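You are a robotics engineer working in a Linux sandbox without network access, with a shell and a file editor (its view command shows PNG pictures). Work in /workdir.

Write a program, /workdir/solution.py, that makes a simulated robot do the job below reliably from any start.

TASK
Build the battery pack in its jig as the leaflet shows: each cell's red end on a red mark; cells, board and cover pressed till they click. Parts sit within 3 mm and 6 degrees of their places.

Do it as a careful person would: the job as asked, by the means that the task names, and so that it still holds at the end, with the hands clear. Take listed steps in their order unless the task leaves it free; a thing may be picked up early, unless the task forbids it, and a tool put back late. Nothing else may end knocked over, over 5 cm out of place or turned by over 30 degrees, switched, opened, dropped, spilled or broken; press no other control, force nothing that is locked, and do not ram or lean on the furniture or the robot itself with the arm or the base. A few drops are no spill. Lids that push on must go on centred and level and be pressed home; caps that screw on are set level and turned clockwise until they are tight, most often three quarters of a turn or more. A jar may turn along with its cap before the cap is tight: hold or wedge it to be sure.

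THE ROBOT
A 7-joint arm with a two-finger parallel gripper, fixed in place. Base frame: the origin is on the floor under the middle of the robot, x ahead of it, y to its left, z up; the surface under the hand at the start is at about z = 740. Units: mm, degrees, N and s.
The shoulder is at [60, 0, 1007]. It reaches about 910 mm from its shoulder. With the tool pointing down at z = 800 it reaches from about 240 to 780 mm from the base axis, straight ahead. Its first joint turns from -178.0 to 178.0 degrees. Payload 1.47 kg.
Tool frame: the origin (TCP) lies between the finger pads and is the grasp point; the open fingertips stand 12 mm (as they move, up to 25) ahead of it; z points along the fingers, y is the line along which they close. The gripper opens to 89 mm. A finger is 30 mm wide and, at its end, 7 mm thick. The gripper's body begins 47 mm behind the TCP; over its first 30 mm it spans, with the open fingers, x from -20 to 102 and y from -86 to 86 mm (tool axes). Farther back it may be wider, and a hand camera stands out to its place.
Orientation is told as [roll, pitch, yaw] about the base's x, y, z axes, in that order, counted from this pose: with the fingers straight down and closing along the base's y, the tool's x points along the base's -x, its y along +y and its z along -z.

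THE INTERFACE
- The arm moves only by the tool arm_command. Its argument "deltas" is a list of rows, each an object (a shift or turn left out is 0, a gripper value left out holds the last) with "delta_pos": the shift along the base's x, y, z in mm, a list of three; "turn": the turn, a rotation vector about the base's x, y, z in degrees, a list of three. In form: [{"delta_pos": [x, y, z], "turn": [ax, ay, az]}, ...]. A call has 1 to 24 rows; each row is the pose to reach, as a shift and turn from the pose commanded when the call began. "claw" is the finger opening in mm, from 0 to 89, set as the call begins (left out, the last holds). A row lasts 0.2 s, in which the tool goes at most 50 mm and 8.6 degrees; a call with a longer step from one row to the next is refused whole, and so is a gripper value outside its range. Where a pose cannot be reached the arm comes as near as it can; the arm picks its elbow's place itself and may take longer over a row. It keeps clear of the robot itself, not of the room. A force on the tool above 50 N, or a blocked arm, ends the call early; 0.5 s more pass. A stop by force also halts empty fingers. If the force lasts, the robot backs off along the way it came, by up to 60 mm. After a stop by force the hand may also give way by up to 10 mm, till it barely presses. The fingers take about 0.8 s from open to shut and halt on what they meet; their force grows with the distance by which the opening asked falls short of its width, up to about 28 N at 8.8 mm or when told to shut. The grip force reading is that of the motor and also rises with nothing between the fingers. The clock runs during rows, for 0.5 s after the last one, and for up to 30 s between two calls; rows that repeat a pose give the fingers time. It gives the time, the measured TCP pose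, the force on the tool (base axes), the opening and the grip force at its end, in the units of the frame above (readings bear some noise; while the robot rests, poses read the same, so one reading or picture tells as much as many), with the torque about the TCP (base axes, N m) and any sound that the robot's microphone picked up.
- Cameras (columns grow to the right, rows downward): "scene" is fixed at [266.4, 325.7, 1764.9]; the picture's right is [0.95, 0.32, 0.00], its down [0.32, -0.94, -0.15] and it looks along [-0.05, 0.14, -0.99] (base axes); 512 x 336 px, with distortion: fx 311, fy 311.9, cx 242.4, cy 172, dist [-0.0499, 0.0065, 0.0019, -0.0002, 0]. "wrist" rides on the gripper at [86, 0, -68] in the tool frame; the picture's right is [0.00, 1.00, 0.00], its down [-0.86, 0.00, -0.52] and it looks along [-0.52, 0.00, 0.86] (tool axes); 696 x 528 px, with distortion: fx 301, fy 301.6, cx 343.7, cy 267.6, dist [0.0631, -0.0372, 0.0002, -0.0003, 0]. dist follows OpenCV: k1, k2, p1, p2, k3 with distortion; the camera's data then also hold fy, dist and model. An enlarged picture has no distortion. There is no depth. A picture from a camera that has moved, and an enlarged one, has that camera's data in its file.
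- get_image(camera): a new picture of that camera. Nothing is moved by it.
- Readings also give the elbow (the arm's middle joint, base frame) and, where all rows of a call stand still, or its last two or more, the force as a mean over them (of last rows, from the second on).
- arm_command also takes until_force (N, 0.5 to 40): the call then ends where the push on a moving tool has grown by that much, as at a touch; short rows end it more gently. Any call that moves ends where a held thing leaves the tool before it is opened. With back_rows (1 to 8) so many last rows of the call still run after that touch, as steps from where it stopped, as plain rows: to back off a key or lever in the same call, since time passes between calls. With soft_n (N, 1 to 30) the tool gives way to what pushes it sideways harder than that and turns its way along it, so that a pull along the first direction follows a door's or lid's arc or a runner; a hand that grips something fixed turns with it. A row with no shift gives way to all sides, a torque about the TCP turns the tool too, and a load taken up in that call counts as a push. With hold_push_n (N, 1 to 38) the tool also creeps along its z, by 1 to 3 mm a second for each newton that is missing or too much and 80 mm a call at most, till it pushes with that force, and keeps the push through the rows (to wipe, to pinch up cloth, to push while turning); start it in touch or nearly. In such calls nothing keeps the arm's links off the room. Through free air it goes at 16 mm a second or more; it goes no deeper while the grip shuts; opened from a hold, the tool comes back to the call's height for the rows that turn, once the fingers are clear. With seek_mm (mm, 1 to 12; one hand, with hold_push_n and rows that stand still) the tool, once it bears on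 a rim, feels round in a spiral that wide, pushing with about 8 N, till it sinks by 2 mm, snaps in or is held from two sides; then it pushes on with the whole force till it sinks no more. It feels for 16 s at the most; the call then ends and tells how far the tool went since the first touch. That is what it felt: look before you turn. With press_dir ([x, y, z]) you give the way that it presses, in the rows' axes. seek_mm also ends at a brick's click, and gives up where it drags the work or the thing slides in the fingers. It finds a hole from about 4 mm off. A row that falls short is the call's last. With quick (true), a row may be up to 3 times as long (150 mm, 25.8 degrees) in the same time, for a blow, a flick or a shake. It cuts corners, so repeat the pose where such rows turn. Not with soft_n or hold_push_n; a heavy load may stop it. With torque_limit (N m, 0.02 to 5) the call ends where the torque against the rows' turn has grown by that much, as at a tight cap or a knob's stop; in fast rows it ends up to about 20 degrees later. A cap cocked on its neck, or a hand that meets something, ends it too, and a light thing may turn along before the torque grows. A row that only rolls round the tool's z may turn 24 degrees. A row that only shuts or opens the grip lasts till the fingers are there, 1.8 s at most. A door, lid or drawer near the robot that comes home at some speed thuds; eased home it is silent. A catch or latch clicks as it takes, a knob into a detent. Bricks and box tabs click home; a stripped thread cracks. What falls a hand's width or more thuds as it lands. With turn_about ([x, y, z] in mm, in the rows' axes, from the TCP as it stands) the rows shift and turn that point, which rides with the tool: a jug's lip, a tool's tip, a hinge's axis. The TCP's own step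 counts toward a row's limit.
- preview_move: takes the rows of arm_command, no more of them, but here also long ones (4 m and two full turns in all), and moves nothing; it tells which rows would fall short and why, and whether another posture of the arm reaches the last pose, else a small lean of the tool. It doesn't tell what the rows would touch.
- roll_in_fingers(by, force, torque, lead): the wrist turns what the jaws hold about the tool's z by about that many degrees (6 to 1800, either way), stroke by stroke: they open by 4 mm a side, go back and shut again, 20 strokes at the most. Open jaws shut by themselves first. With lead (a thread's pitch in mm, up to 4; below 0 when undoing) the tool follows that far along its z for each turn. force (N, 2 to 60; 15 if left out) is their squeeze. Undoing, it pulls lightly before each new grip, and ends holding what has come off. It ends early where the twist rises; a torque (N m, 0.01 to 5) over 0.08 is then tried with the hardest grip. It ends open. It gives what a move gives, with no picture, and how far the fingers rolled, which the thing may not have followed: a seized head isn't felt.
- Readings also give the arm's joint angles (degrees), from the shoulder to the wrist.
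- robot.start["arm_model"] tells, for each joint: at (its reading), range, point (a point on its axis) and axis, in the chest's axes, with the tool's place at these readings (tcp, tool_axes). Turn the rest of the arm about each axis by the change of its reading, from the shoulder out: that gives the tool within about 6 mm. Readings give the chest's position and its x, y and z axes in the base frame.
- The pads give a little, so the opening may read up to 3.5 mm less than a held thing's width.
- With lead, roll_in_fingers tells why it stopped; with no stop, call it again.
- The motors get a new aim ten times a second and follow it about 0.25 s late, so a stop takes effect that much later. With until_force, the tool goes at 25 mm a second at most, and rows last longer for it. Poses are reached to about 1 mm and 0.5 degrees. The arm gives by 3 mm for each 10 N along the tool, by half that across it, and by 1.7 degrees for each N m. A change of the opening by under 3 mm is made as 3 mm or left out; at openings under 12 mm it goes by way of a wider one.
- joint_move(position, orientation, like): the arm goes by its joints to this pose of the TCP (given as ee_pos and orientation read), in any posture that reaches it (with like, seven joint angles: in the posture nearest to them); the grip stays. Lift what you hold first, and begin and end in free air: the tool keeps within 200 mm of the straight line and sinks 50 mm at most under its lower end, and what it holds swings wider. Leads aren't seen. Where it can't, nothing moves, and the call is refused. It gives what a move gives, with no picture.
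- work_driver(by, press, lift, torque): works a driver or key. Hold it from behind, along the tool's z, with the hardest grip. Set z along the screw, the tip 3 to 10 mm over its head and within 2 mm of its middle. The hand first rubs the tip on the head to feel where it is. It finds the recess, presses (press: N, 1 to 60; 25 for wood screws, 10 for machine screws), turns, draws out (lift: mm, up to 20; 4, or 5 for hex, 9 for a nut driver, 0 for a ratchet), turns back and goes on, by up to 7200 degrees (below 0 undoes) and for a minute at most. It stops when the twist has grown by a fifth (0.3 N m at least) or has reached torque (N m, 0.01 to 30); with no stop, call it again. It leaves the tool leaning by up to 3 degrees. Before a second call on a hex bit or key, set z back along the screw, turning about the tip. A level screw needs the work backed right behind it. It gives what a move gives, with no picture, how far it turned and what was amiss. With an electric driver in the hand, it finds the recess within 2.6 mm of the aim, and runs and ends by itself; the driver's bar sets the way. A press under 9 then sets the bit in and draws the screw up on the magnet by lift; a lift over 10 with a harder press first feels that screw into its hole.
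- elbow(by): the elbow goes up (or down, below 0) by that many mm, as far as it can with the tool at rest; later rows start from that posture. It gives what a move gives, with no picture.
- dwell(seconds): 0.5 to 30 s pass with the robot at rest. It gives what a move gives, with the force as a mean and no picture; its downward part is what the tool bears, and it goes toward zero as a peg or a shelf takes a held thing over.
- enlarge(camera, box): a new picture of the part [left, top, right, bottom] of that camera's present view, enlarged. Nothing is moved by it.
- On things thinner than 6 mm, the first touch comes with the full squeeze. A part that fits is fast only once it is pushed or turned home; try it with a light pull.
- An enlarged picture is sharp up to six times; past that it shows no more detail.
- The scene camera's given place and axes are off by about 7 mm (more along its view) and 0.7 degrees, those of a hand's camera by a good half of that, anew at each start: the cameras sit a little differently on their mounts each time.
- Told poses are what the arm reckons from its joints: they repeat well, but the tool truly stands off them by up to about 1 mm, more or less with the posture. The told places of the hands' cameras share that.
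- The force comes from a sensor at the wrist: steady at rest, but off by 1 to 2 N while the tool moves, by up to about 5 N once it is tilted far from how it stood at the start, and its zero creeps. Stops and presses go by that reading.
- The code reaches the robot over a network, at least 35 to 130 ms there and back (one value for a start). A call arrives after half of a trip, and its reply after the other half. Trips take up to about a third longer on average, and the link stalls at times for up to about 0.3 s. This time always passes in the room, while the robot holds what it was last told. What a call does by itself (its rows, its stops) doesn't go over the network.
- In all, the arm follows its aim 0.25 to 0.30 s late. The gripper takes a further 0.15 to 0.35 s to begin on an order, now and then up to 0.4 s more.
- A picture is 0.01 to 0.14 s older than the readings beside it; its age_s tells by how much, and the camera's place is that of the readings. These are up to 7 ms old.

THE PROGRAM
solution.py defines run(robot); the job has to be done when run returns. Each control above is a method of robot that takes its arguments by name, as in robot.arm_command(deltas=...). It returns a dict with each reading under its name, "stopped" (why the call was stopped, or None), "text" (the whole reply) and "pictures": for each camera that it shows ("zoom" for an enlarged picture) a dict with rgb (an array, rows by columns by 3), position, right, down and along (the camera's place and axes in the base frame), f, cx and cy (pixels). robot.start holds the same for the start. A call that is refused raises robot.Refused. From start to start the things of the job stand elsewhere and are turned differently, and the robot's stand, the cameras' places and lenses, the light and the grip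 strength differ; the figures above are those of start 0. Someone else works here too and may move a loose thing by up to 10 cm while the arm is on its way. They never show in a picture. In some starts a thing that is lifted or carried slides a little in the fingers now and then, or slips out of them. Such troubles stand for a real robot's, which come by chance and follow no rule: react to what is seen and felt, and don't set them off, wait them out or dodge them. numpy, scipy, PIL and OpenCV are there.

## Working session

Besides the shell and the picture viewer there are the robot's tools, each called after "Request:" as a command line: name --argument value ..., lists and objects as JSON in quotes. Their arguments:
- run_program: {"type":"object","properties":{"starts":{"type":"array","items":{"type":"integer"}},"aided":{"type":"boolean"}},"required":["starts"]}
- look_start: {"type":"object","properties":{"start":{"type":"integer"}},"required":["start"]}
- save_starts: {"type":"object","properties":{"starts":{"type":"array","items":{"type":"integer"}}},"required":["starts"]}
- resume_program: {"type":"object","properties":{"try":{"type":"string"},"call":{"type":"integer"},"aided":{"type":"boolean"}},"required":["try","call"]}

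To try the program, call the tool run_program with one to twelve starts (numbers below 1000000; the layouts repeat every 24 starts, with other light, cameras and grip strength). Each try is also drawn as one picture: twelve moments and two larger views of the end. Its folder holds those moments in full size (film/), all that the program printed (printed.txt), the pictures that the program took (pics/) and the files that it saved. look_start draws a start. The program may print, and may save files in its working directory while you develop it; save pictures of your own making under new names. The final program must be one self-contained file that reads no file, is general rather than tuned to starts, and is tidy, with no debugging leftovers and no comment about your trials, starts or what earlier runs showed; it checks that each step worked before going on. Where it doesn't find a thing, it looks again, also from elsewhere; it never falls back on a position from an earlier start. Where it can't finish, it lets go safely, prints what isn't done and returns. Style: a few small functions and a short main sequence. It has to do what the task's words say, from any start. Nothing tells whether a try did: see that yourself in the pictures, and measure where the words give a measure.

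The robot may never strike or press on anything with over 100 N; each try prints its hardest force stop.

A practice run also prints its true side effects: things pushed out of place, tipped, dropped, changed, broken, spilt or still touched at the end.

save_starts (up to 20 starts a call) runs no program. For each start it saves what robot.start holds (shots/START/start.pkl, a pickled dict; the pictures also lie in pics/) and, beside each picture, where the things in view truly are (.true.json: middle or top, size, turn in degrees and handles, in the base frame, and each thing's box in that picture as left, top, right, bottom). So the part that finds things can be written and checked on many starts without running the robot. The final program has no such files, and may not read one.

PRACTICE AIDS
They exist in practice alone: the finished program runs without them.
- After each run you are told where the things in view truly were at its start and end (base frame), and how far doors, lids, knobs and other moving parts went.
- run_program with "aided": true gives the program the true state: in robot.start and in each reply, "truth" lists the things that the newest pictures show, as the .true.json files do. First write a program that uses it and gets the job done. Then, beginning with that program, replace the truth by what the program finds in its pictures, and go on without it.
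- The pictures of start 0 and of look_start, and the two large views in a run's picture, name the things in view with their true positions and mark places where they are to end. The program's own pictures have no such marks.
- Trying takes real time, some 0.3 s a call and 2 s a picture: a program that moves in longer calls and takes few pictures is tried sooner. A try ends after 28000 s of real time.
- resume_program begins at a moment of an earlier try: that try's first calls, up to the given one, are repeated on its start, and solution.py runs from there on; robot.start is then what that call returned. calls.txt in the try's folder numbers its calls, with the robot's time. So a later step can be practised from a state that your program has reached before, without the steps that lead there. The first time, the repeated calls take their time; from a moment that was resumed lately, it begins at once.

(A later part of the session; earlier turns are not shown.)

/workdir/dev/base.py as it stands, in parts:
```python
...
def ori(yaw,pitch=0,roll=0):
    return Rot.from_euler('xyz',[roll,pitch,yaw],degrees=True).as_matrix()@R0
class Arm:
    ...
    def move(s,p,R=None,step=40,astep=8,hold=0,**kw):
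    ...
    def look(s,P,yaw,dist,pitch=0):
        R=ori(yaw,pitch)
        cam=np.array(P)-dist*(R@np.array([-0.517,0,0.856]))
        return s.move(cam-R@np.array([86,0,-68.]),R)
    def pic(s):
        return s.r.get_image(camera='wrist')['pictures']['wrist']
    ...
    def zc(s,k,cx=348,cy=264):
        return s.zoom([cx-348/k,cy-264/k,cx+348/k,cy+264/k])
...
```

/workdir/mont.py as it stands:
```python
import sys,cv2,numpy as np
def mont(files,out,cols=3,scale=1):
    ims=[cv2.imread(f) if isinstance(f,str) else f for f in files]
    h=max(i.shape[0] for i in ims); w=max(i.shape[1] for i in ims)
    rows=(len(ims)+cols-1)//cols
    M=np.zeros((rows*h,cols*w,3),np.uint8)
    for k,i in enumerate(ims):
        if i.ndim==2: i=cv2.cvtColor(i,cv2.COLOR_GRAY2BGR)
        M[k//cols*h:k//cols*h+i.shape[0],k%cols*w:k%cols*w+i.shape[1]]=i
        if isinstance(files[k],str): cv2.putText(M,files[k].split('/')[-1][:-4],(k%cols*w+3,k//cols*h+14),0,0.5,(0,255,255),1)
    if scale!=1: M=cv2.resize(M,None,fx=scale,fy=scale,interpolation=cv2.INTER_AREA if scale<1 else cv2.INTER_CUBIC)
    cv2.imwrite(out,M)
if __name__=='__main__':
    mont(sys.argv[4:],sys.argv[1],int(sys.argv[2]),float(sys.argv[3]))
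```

View /workdir/pics/a.png

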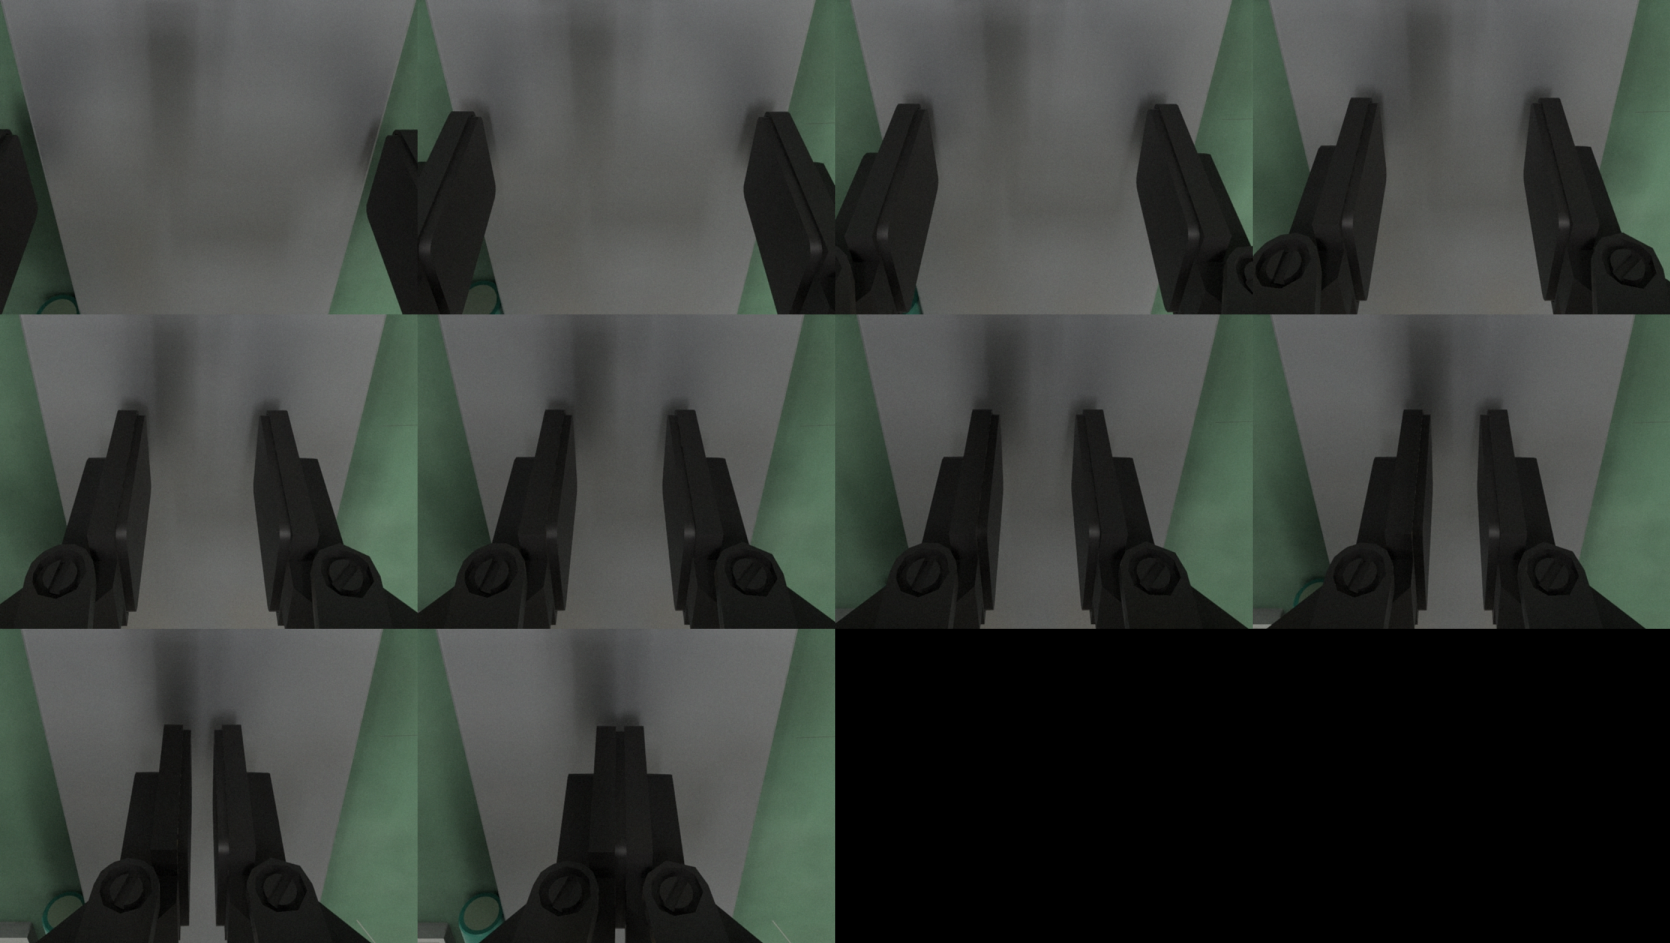

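View /workdir/pics/b.png

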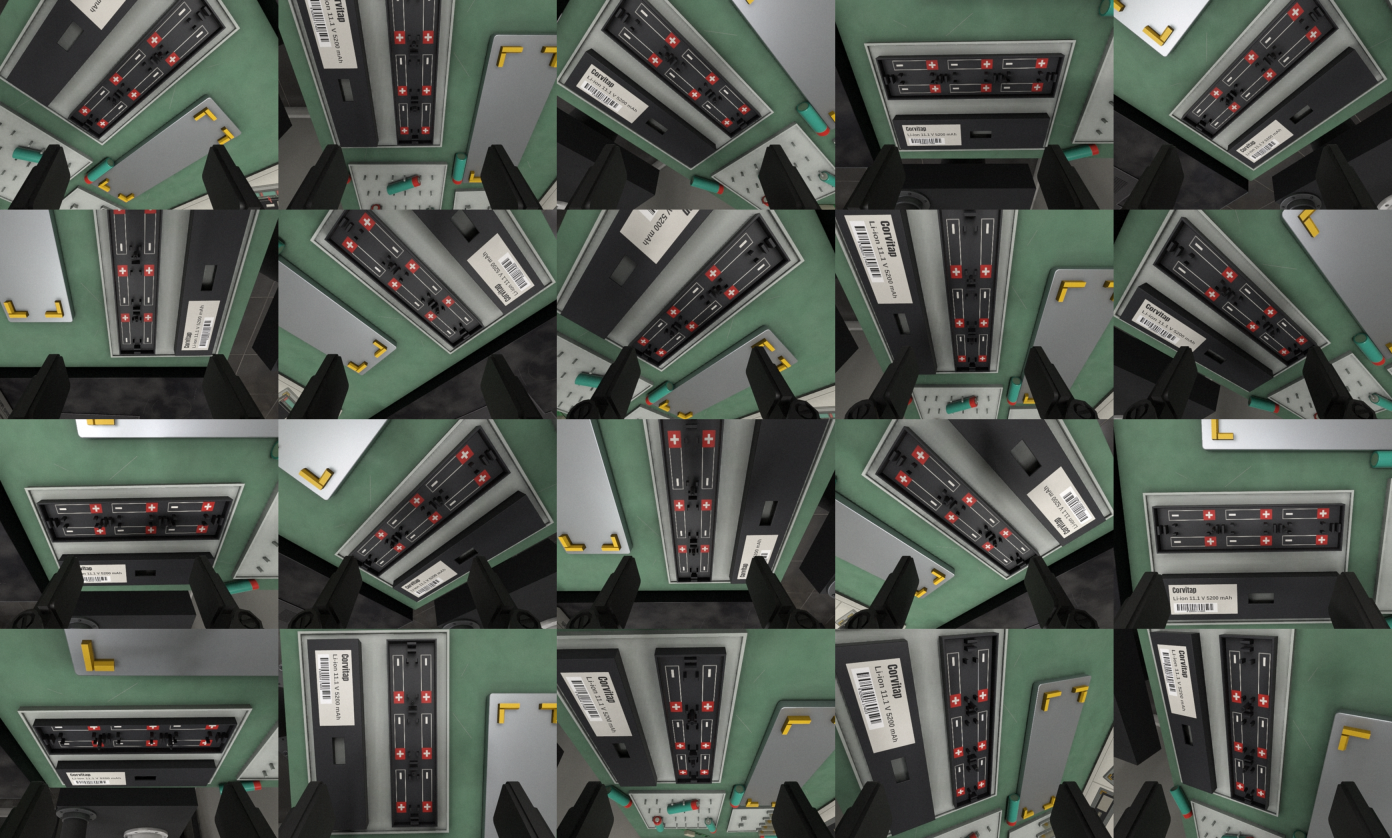

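```bash
cd /workdir; cat > dev/cal1.py <<'EOF'
import pickle,cv2,numpy as np,json,glob
from scipy.optimize import least_squares
from scipy.spatial.transform import Rotation as Rot
np.set_printoptions(precision=2,suppress=True,linewidth=150)
def load(f):
    p=json.load(open(f[:-4]+'.json')); p={k:(np.array(v) if isinstance(v,list) else v) for k,v in p.items()}
    p['rgb']=cv2.imread(f)[:,:,::-1].copy(); return p
def pose(p,h):
    R=np.array([p['right'],p['down'],p['along']]).T
    return R@Rot.from_rotvec(np.radians(h[3:])).as_matrix(), p['position']+R@h[:3]
def proj(p,P,h):
    R,t=pose(p,h); c=(np.atleast_2d(P)-t)@R
    return c[:,:2]/c[:,2:]*p['f']+[p['cx'],p['cy']]
def ray(p,uv,h):
    R,t=pose(p,h); uv=np.atleast_2d(uv)
    d=np.c_[(uv-[p['cx'],p['cy']])/p['f'],np.ones(len(uv))]@R.T
    return t,d
def onz(p,uv,z,h):
    t,d=ray(p,uv,h); return t+d*((z-t[2])/d[:,2:])
def pluses(p):
    im=p['rgb'].astype(float); r,g,b=im.transpose(2,0,1)
    red=((r>1.8*g)&(r>1.8*b)&(r>50)).astype(np.uint8)
    cs,hi=cv2.findContours(red,cv2.RETR_CCOMP,cv2.CHAIN_APPROX_NONE)
    out=[]
    for c,h in zip(cs,hi[0]):
        if h[3]>=0 and cv2.contourArea(c)>20:
            m=np.zeros(red.shape,np.uint8); cv2.drawContours(m,[c],-1,1,-1); 
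            m2=cv2.dilate(m,np.ones((3,3),np.uint8))
            y,x=np.nonzero(m2); w=g[y,x]; lo=np.percentile(w,10); w=np.clip(w-lo,0,None)
            out.append([(x*w).sum()/w.sum(),(y*w).sum()/w.sum()])
    return np.array(out)
if __name__=='__main__':
    L=[l for l in pickle.load(open('runs/006_start0/log.pkl','rb')) if l[0]!='finger']
    pics=[l[2] for l in L]+[load(f'runs/005_start0/pics/{k:03d}_zoom.png') for k in (17,19,21,24,26,28)]
    h=np.zeros(6)
    print(onz(pics[3],pluses(pics[3]),746,h))
    M=onz(pics[3],pluses(pics[3]),746,h); M=M[np.lexsort((M[:,0],M[:,1]>459))]
    obs=[]
    for i,p in enumerate(pics):
        uv=pluses(p)
        if not len(uv): continue
        W=onz(p,uv,746,h)
        for u,w in zip(uv,W):
            d=np.linalg.norm(M-w,axis=1)
            if d.min()<14: obs.append((i,d.argmin(),u))
    def res(x):
        return np.concatenate([proj(pics[i],x[6:].reshape(-1,3)[j],x[:6])[0]-u for i,j,u in obs])
    s=least_squares(res,np.r_[h,M.ravel()],loss='soft_l1',f_scale=1)
    print(s.x[:6]);M=s.x[6:].reshape(-1,3);print(M)
    print(np.linalg.norm(np.diff(M[:3],axis=0),axis=1),np.linalg.norm(np.diff(M[3:],axis=0),axis=1),np.linalg.norm(M[:3]-M[3:],axis=1), M.mean(0), np.degrees(np.arctan2(*(M[2]+M[5]-M[0]-M[3])[1::-1])))
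    for i,p in enumerate(pics):
        e=[onz(p,u,M[j,2],s.x[:6])[0,:2]-M[j,:2] for k,j,u in obs if k==i]
        if e: print(i,len(e),np.median(e,0),np.std(e,0), L[i][1]['joint angles'] if i<len(L) else '')
    np.save('dev/h0.npy',s.x[:6])
EOF
python3 dev/cal1.py
```

```text
[[-19.38 439.49 746.  ]
 [ 48.74 440.38 746.  ]
 [116.75 441.42 746.  ]
 [-19.89 472.07 746.  ]
 [ 48.39 473.   746.  ]
 [116.53 473.96 746.  ]]
[-0.47 -2.88 -4.04 -0.43  0.35 -0.17]
[[-18.91 440.97 746.63]
 [ 50.09 442.21 746.72]
 [119.04 443.36 746.55]
 [-19.51 473.92 746.63]
 [ 49.52 475.14 746.66]
 [118.54 476.33 746.44]]
[69.01 68.95] [69.04 69.03] [32.95 32.93 32.98] [ 49.79 458.65 746.61] 0.9949107062964997
0 6 [-0.03 -0.28] [0.05 0.1 ] [81.3, 2.4, 12.5, 125.9, -0.5, 51.4, -131.0]
1 6 [ 0.05 -0.07] [0.07 0.03] [81.1, 2.8, 12.8, 125.4, -0.8, 51.8, -85.8]
2 6 [0.1  0.03] [0.03 0.02] [81.0, 2.9, 12.9, 125.1, -0.9, 52.0, -40.6]
3 6 [-0.17  0.2 ] [0.15 0.04] [80.8, 2.8, 13.0, 125.4, -0.8, 51.9, 4.4]
4 6 [ 0.12 -0.06] [0.05 0.05] [80.7, 2.8, 13.1, 125.4, -0.7, 51.8, 49.3]
5 4 [ 0.12 -0.12] [0.03 0.02] [80.7, 2.7, 13.2, 125.6, -0.7, 51.7, 94.5]
6 6 [0.15 0.  ] [0.05 0.06] [80.6, 2.7, 13.2, 125.6, -0.6, 51.7, 138.8]
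7 6 [-0.07 -0.32] [0.08 0.11] [59.6, 10.7, 34.5, 128.8, -8.8, 42.7, -124.6]
8 6 [-0.23 -0.32] [0.09 0.05] [63.4, 10.1, 30.6, 129.0, -7.3, 42.5, -81.0]
9 6 [-0.25  0.05] [0.09 0.08] [67.2, 9.9, 26.9, 128.8, -6.3, 42.6, -36.6]
10 4 [-0.28  0.1 ] [0.16 0.06] [70.8, 9.5, 23.2, 128.9, -5.6, 42.6, 8.1]
11 6 [0.2  0.05] [0.06 0.07] [74.2, 9.4, 19.8, 129.0, -4.8, 42.3, 52.0]
12 6 [ 0.15 -0.03] [0.09 0.06] [77.3, 9.1, 16.5, 129.1, -3.8, 42.3, 96.6]
13 6 [-0.07 -0.16] [0.06 0.07] [80.4, 9.0, 13.4, 129.0, -2.9, 42.2, 140.8]
14 6 [-0.06 -0.15] [0.05 0.05] [71.1, -10.9, 23.5, 145.0, 6.4, 25.3, -0.4]
16 6 [-0.2  -0.01] [0.04 0.04] [37.0, 6.5, 44.6, 123.1, 24.0, 58.4, -112.2]
17 6 [-0.19 -0.04] [0.11 0.03] [70.2, 18.8, 47.0, 114.7, -34.4, 66.5, -45.0]
18 6 [0.17 0.04] [0.14 0.08] [74.8, -21.4, 31.8, 159.5, 13.9, 15.5, -85.3]
19 6 [-0.14  0.04] [0.09 0.03] [76.2, 41.0, 30.9, 75.4, -13.2, 93.0, -73.1]
20 2 [-0.83  0.18] [0.02 0.06] 
21 2 [0.13 0.73] [0.08 0.07] 
22 3 [-0.09  0.4 ] [0.06 0.11] 
23 2 [ 0.01 -0.05] [0.03 0.05] 
24 4 [0.14 0.14] [0.05 0.04] 
25 4 [ 0.06 -0.06] [0.07 0.04] 
```

```bash
cd /workdir; cat dev/base.py > solution.py; cat >> solution.py <<'EOF'
def proj(p,P):
    d=np.array(P)-p['position']; z=d@p['along']
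    return np.array([p['f']*(d@p['right'])/z+p['cx'],p['f']*(d@p['down'])/z+p['cy']])
def run(robot):
    a=Arm(robot)
    log={}
    def shot(tag,P,yaw,dist,pitch,k):
        a.look(P,yaw,dist,pitch); a.last=robot.dwell(seconds=0.7)
        log[tag]=a.zc(k,344,274)
    a.move([30,459,900],ori(-90))
    for x in (-104,-37,37,104):
        shot(f'side{x}',[30+x,459+x*0.017,757],-89,210,-20,6)
    shot('cover_side',[32-80,371,752],-89,230,-20,4)
    for x in (-104,-37,37,104):
        shot(f'top{x}',[30+x,459+x*0.017,757],1,215,28,5)
    shot('cover_top',[32,371,759],1,260,28,2)
    shot('cover_win',[40,371,759],1,215,28,6)
    shot('end',[30-100,459,757],1,215,-20,5)
    shot('cover_end',[32-100,371,757],1,215,-20,5)
    a.move([30,459,900],ori(0))
    shot('jig_top',[110,595,755],0,330,28,2)
    shot('jig_top1',[0,595,755],0,215,28,3.5)
    shot('jig_top2',[220,595,755],0,215,28,3.5)
    shot('jig_end',[0,595,755],0,215,-20,4)
    shot('jig_side',[220,565,755],80,215,-20,6)
    shot('plate_top',[335,650,761],2,215,28,5)
    shot('plate_face',[293,648,753],2,215,-20,6)
    a.move([400,459,900],ori(0))
    shot('board_top',[468,459,745],-46,215,28,3.5)
    shot('board_face',[468,459,745],44,215,-15,4)
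    shot('cell_top',[355,378,753],-90,215,28,5)
    shot('cell_end',[355,378,753],0,215,-15,6)
    a.move([200,500,1150],ori(-90,25))
    log['over']=a.pic()
    pickle.dump(log,open('log.pkl','wb'))
EOF
```

```text
(no output)
```

Request:
run_program --starts '[0]'

```text
start 0: the program ran to its end; ended at 89 s after 77 calls; force stops 0; side effects: none; picture: runs/007_start0/film.png
truly, at the start (base frame, mm): battery jig middle [110.0, 595.0, 749.0], turned 0.0 degrees; battery shell middle [30.0, 459.0, 756.0], turned 1.0 degrees; contact plate middle [293.0, 648.0, 753.0], turned 2.0 degrees; protection board middle [468.0, 459.0, 746.0], turned -136.0 degrees; battery cover middle [32.0, 371.0, 751.0], turned 1.0 degrees; lithium cell middle [206.0, 539.0, 749.0], turned 1.0 degrees; lithium cell middle [355.0, 378.0, 753.0], turned 180.0 degrees; lithium cell middle [208.0, 322.0, 749.0], turned 20.0 degrees; lithium cell middle [368.0, 502.0, 753.0], turned 14.0 degrees; lithium cell middle [247.0, 439.0, 753.0], turned 117.0 degrees; lithium cell middle [474.0, 676.0, 749.0], turned -91.0 degrees; shell tray middle [31.0, 415.0, 743.0], turned 1.0 degrees; cell tray middle [305.0, 430.0, 747.0], turned 0.0 degrees
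truly, at the end (base frame, mm): battery jig middle [110.0, 595.0, 749.0], turned 0.0 degrees; battery shell middle [30.0, 459.0, 756.0], turned 1.0 degrees; contact plate middle [293.0, 648.0, 753.0], turned 2.0 degrees; contact plate middle [335.0, 650.0, 753.0], turned 2.0 degrees; contact plate middle [377.0, 652.0, 753.0], turned 2.0 degrees; contact plate middle [419.0, 653.0, 753.0], turned 2.0 degrees; protection board middle [468.0, 459.0, 746.0], turned -136.0 degrees; battery cover middle [32.0, 371.0, 751.0], turned 1.0 degrees; lithium cell middle [206.0, 539.0, 749.0], turned 1.0 degrees; lithium cell middle [355.0, 378.0, 753.0], turned 180.0 degrees; lithium cell middle [208.0, 322.0, 749.0], turned 20.0 degrees; lithium cell middle [368.0, 502.0, 753.0], turned 14.0 degrees; lithium cell middle [247.0, 439.0, 753.0], turned 117.0 degrees; lithium cell middle [474.0, 676.0, 749.0], turned -91.0 degrees; cell tray middle [305.0, 430.0, 747.0], turned 0.0 degrees
 1.0, 0.2], 'moment': [-0.15, -0.01, -0.02], 'gripper_width': 88.8, 'grip_force': 0.0, 'stopped': None} []
    {'t': 60.5, 'ee_pos': [332.0, 618.1, 870.4], 'orientation': [6.2, 18.2, 20.4], 'force': [0.4, 0.6, 0.7], 'moment': [-0.09, 0.01, 0.03], 'gripper_width': 88.8, 'grip_force': 0.0, 'stopped': None} ['out of reach, approached as far as the arm can:row 10 (row 10: the arm is stretched; short by 11.0 mm and 5.0 degrees)']
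    {'t': 64.4, 'ee_pos': [229.9, 645.0, 853.2], 'orientation': [-0.2, -20.0, 2.0], 'force': [1.1, 0.6, 0.4], 'moment': [-0.09, 0.14, -0.02], 'gripper_width': 88.8, 'grip_force': 0.1, 'stopped': None} []
    {'t': 67.8, 'ee_pos': [398.7, 458.7, 900.2], 'orientation': [0.2, 0.4, 0.2], 'force': [0.1, 0.4, 0.4], 'moment': [-0.07, 0.02, 0.0], 'gripper_width': 88.8, 'grip_force': 0.0, 'stopped': None} []
    {'t': 69.5, 'ee_pos': [444.8, 456.1, 881.6], 'orientation': [3.0, 18.5, -27.9], 'force': [2.9, 0.1, 0.0], 'moment': [-0.05, 0.34, 0.07], 'gripper_width': 88.8, 'grip_force': 0.0, 'stopped': 'stopped in row 7: the arm was blocked (hand on something outside); the commanded pose is now the measured one'} ['the wrist leant on something, up to 49 N:', 'hardest press of base, trunk or arm so far:48 N', 'stops so far:1', 'stopped in row 7:the arm was blocked (hand on something outside); the commanded pose is now the measured one']
    {'t': 74.2, 'ee_pos': [430.0, 420.8, 849.5], 'orientation': [-0.3, -15.0, 43.9], 'force': [0.1, 0.4, 0.1], 'moment': [-0.08, 0.01, -0.02], 'gripper_width': 88.8, 'grip_force': 0.1, 'stopped': None} ['the wrist leant on something, up to 15 N:', 'hardest press of base, trunk or arm so far:48 N', 'stops so far:1']
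    {'t': 79.7, 'ee_pos': [355.3, 345.8, 867.8], 'orientation': [0.5, 27.9, -90.1], 'force': [0.6, 0.3, -0.2], 'moment': [-0.05, 0.08, 0.04], 'gripper_width': 88.8, 'grip_force': 0.0, 'stopped': None} ['hardest press of base, trunk or arm so far:48 N', 'stops so far:1']
    {'t': 84.2, 'ee_pos': [301.0, 378.1, 858.7], 'orientation': [-0.2, -14.9, -0.1], 'force': [0.4, 0.0, -0.2], 'moment': [-0.01, 0.04, 0.0], 'gripper_width': 88.8, 'grip_force': 0.1, 'stopped': None} ['hardest press of base, trunk or arm so far:48 N', 'stops so far:1']
    {'t': 88.7, 'ee_pos': [200.2, 499.3, 1150.0], 'orientation': [-0.3, 25.1, -90.3], 'force': [0.0, 0.2, -0.5], 'moment': [-0.02, -0.01, -0.01], 'gripper_width': 88.8, 'grip_force': 0.2, 'stopped': None} ['hardest press of base, trunk or arm so far:48 N', 'stops so far:1']
```

```bash
cd /workdir; cat > dev/grid.py <<'EOF'
import sys; sys.path.insert(0,'/workdir/dev'); sys.path.insert(0,'/workdir')
from cal1 import *
from mont import mont
H=np.load('/workdir/dev/h0.npy')
def plane(p,O,U,V,ur,vr,s=10,gam=1,step=5,h=H,gain=1):
    us=np.arange(ur[0],ur[1],1/s); vs=np.arange(vr[1],vr[0],-1/s)
    uu,vv=np.meshgrid(us,vs)
    P=np.array(O)+uu[...,None]*np.array(U)+vv[...,None]*np.array(V)
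    uv=proj(p,P.reshape(-1,3),h).reshape(*uu.shape,2).astype(np.float32)
    im=cv2.remap(p['rgb'],uv[...,0],uv[...,1],cv2.INTER_CUBIC)[:,:,::-1]
    im=(255*np.clip(im/255.*gain,0,1)**gam).astype(np.uint8).copy()
    if step:
      for u in np.arange(np.ceil(ur[0]/step)*step,ur[1],step):
        x=int(round((u-ur[0])*s)); cv2.putText(im,'%g'%u,(x-8,10),0,0.35,(0,255,255),1)
        for v in np.arange(np.ceil(vr[0]/step)*step,vr[1],step):
            y=int(round((vr[1]-v)*s)); cv2.circle(im,(x,y),1,(0,255,255),-1)
      for v in np.arange(np.ceil(vr[0]/step)*step,vr[1],step):
        y=int(round((vr[1]-v)*s)); cv2.putText(im,'%g'%v,(0,y+4),0,0.35,(0,255,255),1)
    return im
def ax(yaw):
    a=np.radians(yaw); return np.array([np.cos(a),np.sin(a),0]),np.array([-np.sin(a),np.cos(a),0]),np.array([0,0,1.])
EOF
python3 - <<'EOF'
import sys; sys.path.insert(0,'dev')
from grid import *
L=pickle.load(open('runs/007_start0/log.pkl','rb'))
X,Y,Z=ax(1.0); O=np.array([30,458.3,744])
ims=[plane(L[f'top{x}'],O+Z*2.6,X,Y,(x-30,x+30),(-32,32),s=10,gam=.7,gain=2.2) for x in (-104,-37,37,104)]
mont(ims,'pics/a.png',2)
ims=[plane(L[f'side{x}'],O,X,Z,(x-22,x+22),(-12,30),s=14,gam=.7,gain=2.5) for x in (-104,-37,37,104)]
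mont(ims,'pics/b.png',2)
EOF
```

```text
(no output)
```

View /workdir/pics/a.png

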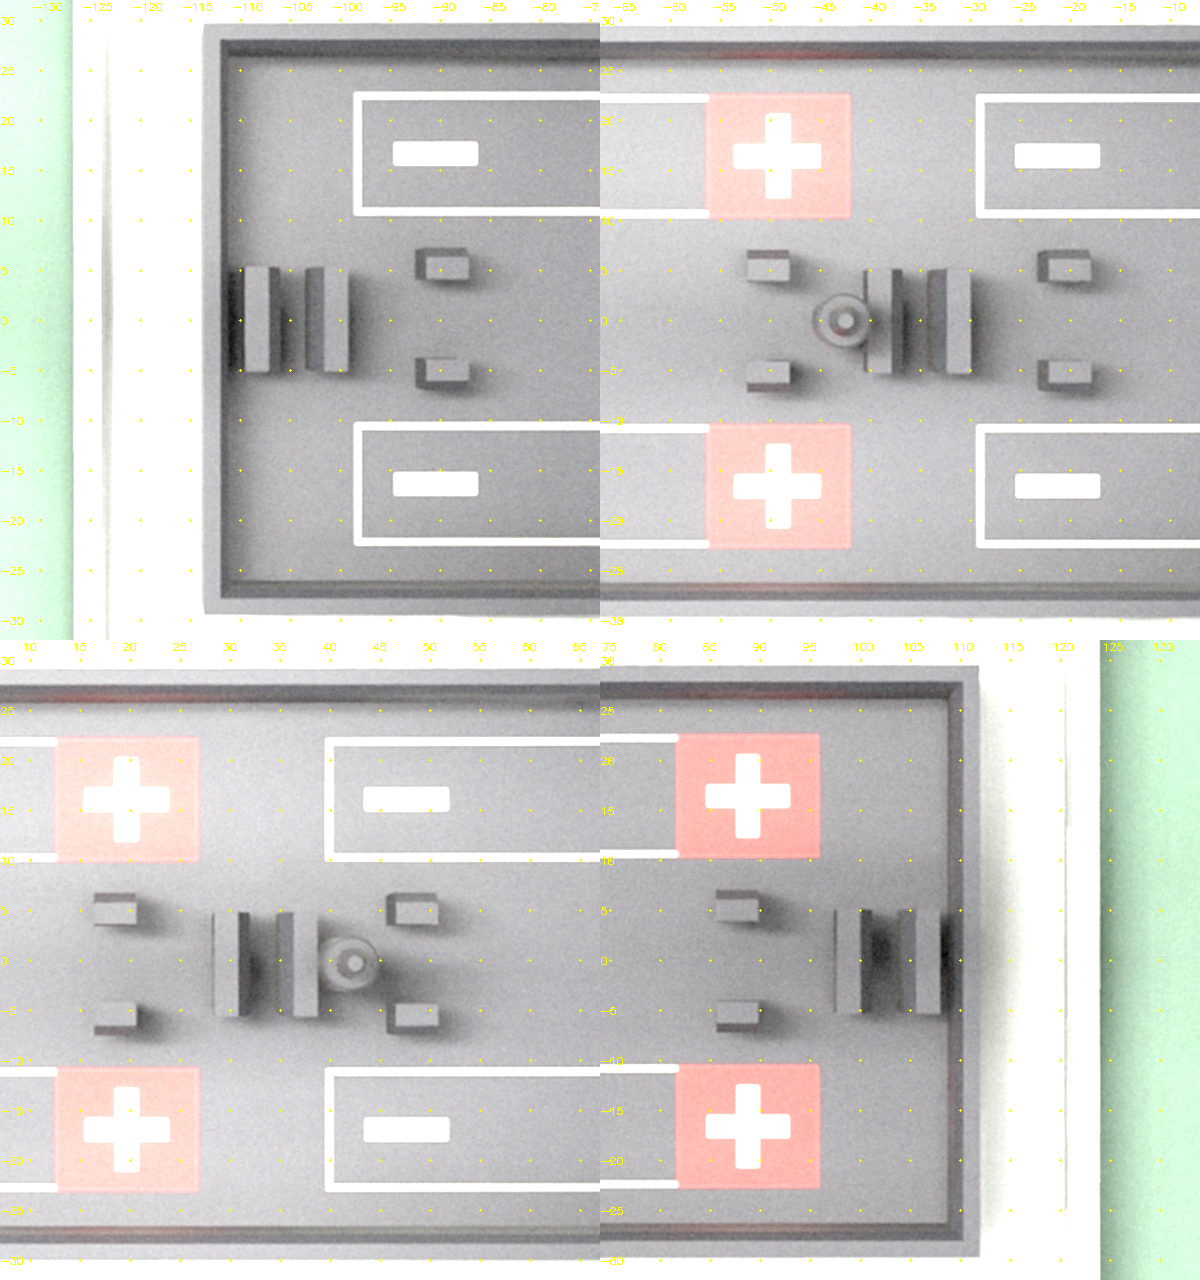

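View /workdir/pics/b.png

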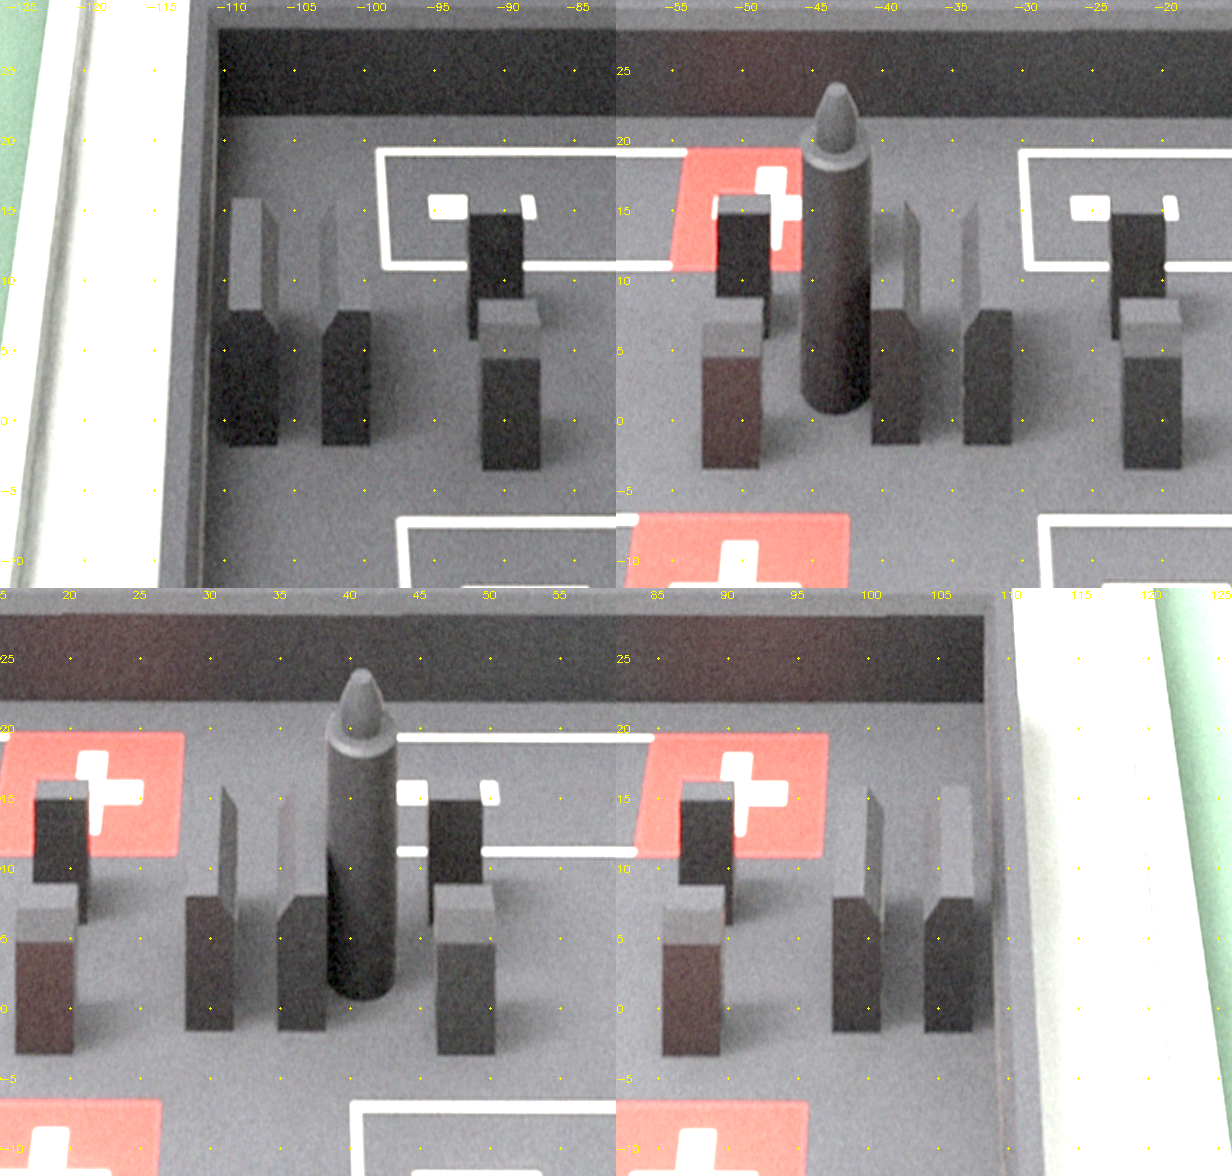

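```bash
cd /workdir; python3 - <<'EOF'
import sys; sys.path.insert(0,'dev')
from grid import *
L=pickle.load(open('runs/007_start0/log.pkl','rb'))
X,Y,Z=ax(1.0); O=np.array([30.8,370.3,744])
a=plane(L['cover_top'],O+Z*15,X,Y,(-120,120),(-35,35),s=5,gam=.8,gain=1.5,step=10)
b=plane(L['cover_win'],O+Z*15,X,Y,(-20,40),(-20,20),s=10,gam=.7,gain=2)
c=plane(L['cover_side'],O+Y*28.5,X,Z,(-125,-65),(-15,25),s=10,gam=.7,gain=2.5)
d=plane(L['cover_end'],O-X*112.5,Y,Z,(-30,30),(-10,22),s=10,gam=.7,gain=2.5)
O=np.array([28.8,458.3,744])
e=plane(L['end'],O-X*112.5,Y,Z,(-30,30),(-10,22),s=10,gam=.7,gain=2.5)
cv2.imwrite('pics/a.png',np.vstack([a,np.hstack([b,c]),np.hstack([d,e])]))
X,Y,Z=ax(0); O=np.array([109,594.5,752])
a=plane(L['jig_top'],O+Z*7,X,Y,(-140,140),(-50,50),s=4,step=10)
b=plane(L['jig_top1'],O+Z*7,X,Y,(-135,-85),(0,50),s=11.2)
b2=plane(L['jig_top2'],O+Z*7,X,Y,(85,135),(0,50),s=11.2)
c=plane(L['jig_end'],O-X*117,Y,Z,(-40,0),(-10,16),s=14,gam=.8)
d=plane(L['jig_side'],O-Y*33,X,Z,(85,125),(-10,16),s=14,gam=.8)
cv2.imwrite('pics/b.png',np.vstack([a,np.hstack([b,b2])[:,:1120],np.hstack([c,d])[:,:1120]]))
EOF
```

```text
(no output)
```

View /workdir/pics/a.png

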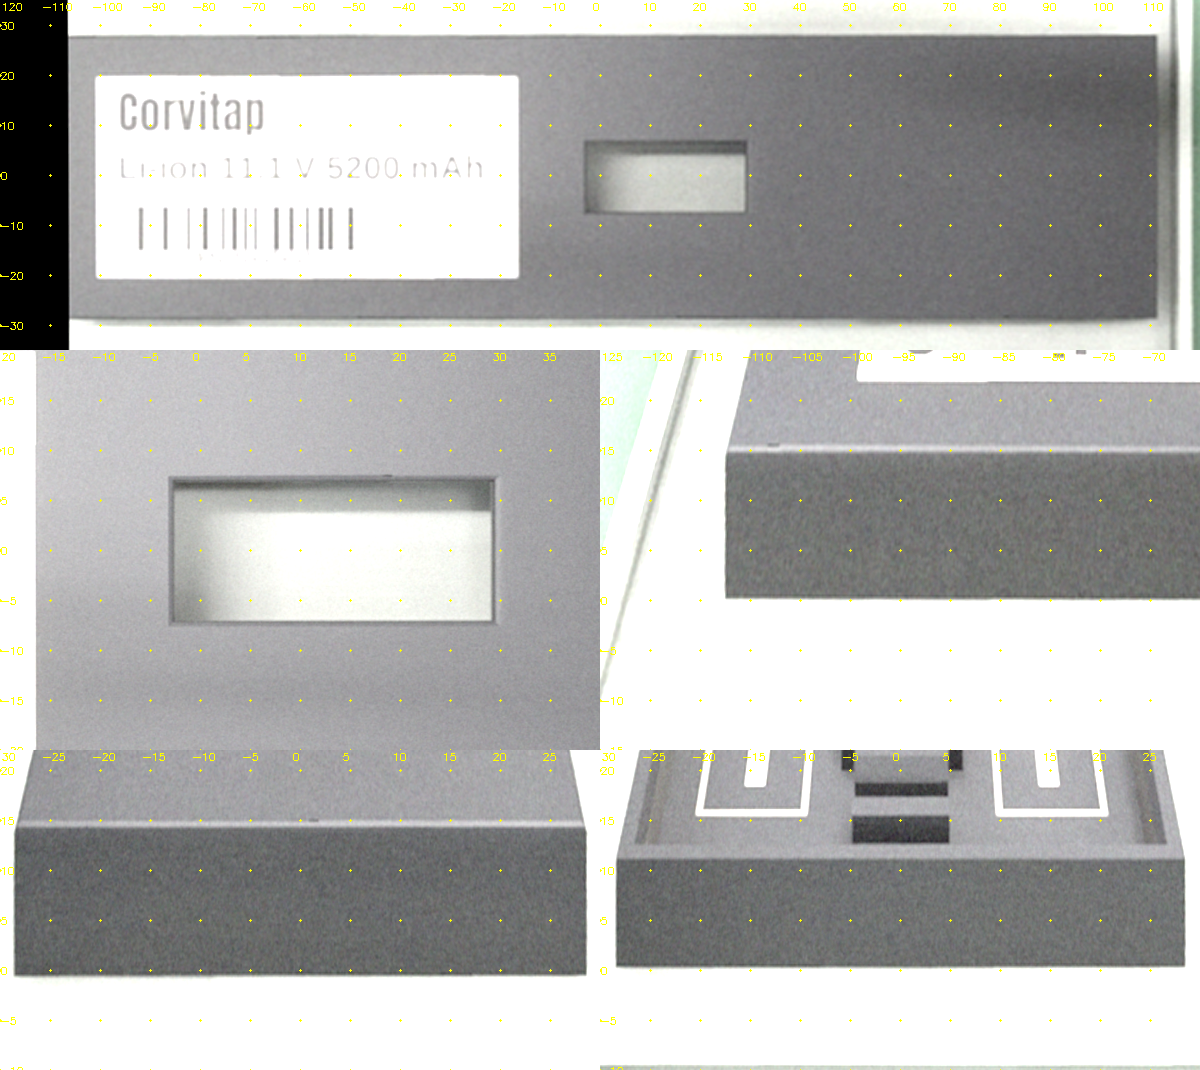

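View /workdir/pics/b.png

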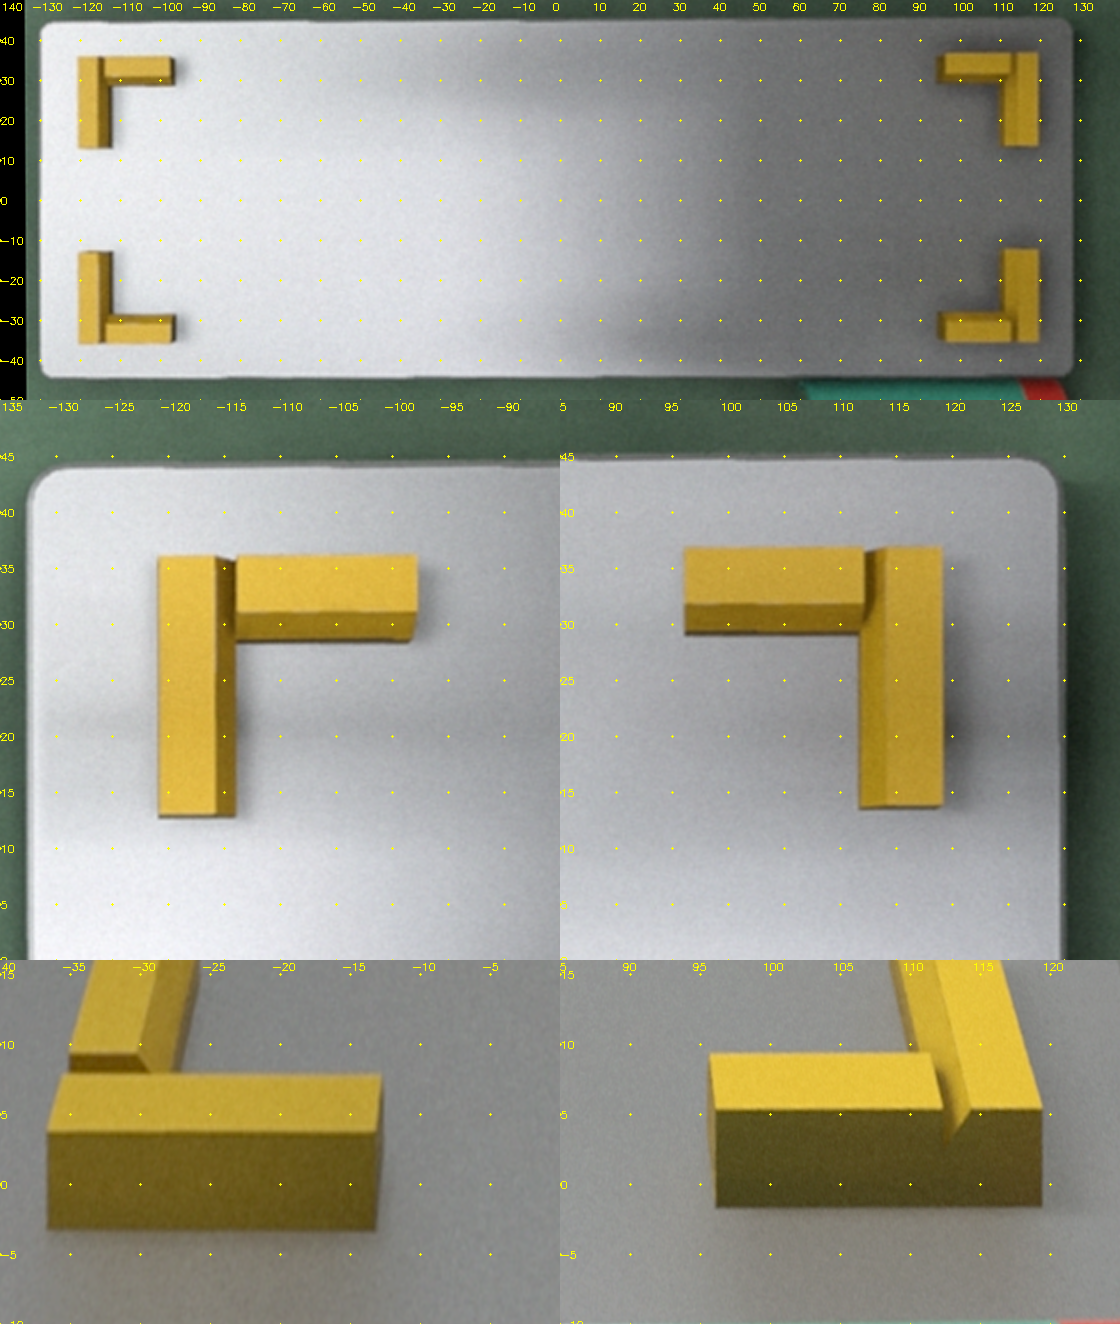

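```bash
cd /workdir; python3 - <<'EOF'
import sys; sys.path.insert(0,'dev')
from grid import *
L=pickle.load(open('runs/007_start0/log.pkl','rb'))
X,Y,Z=ax(2.3); O=np.array([292,647.5,744])
a=plane(L['plate_face'],O-X*1,Y,Z,(-30,30),(-8,24),s=10,gam=.8)
b=plane(L['plate_top'],O+X*42+Z*17,Y,X,(-30,30),(-16,16),s=10,gam=.8)
X,Y,Z=ax(-136); O=np.array([467,458.5,740])
b2=load('runs/005_start0/pics/043_zoom.png'); b3=load('runs/005_start0/pics/044_zoom.png')
c=plane(L['board_top'],O+Z*1.6,X,Y,(-75,75),(-12,12),s=8,gam=.7,gain=1.3)
c2=plane(b2,O+Z*1.6,X,Y,(-75,75),(-12,12),s=8,gam=.7,gain=1.3)
d=plane(L['board_top'],O+Z*13,X,Y,(-10,40),(-12,12),s=12,gam=.8)
e=plane(b3,O+Z*13,X,Y,(-10,40),(-12,12),s=12,gam=.8)
X,Y,Z=ax(180); O=np.array([354,377.5,753.1])
f=plane(L['cell_top'],O,X,Y,(-37.5,37.5),(-16,16),s=8)
g=plane(L['cell_end'],O+X*32.5,Y,Z,(-37.5,37.5),(-16,16),s=8)
cv2.imwrite('pics/a.png',np.vstack([np.hstack([a,b]),c,c2,np.hstack([d,e])[:,:1200],np.hstack([f,g])]))
cv2.imwrite('pics/b.png',L['over']['rgb'][:,:,::-1])
EOF
```

```text
(no output)
```

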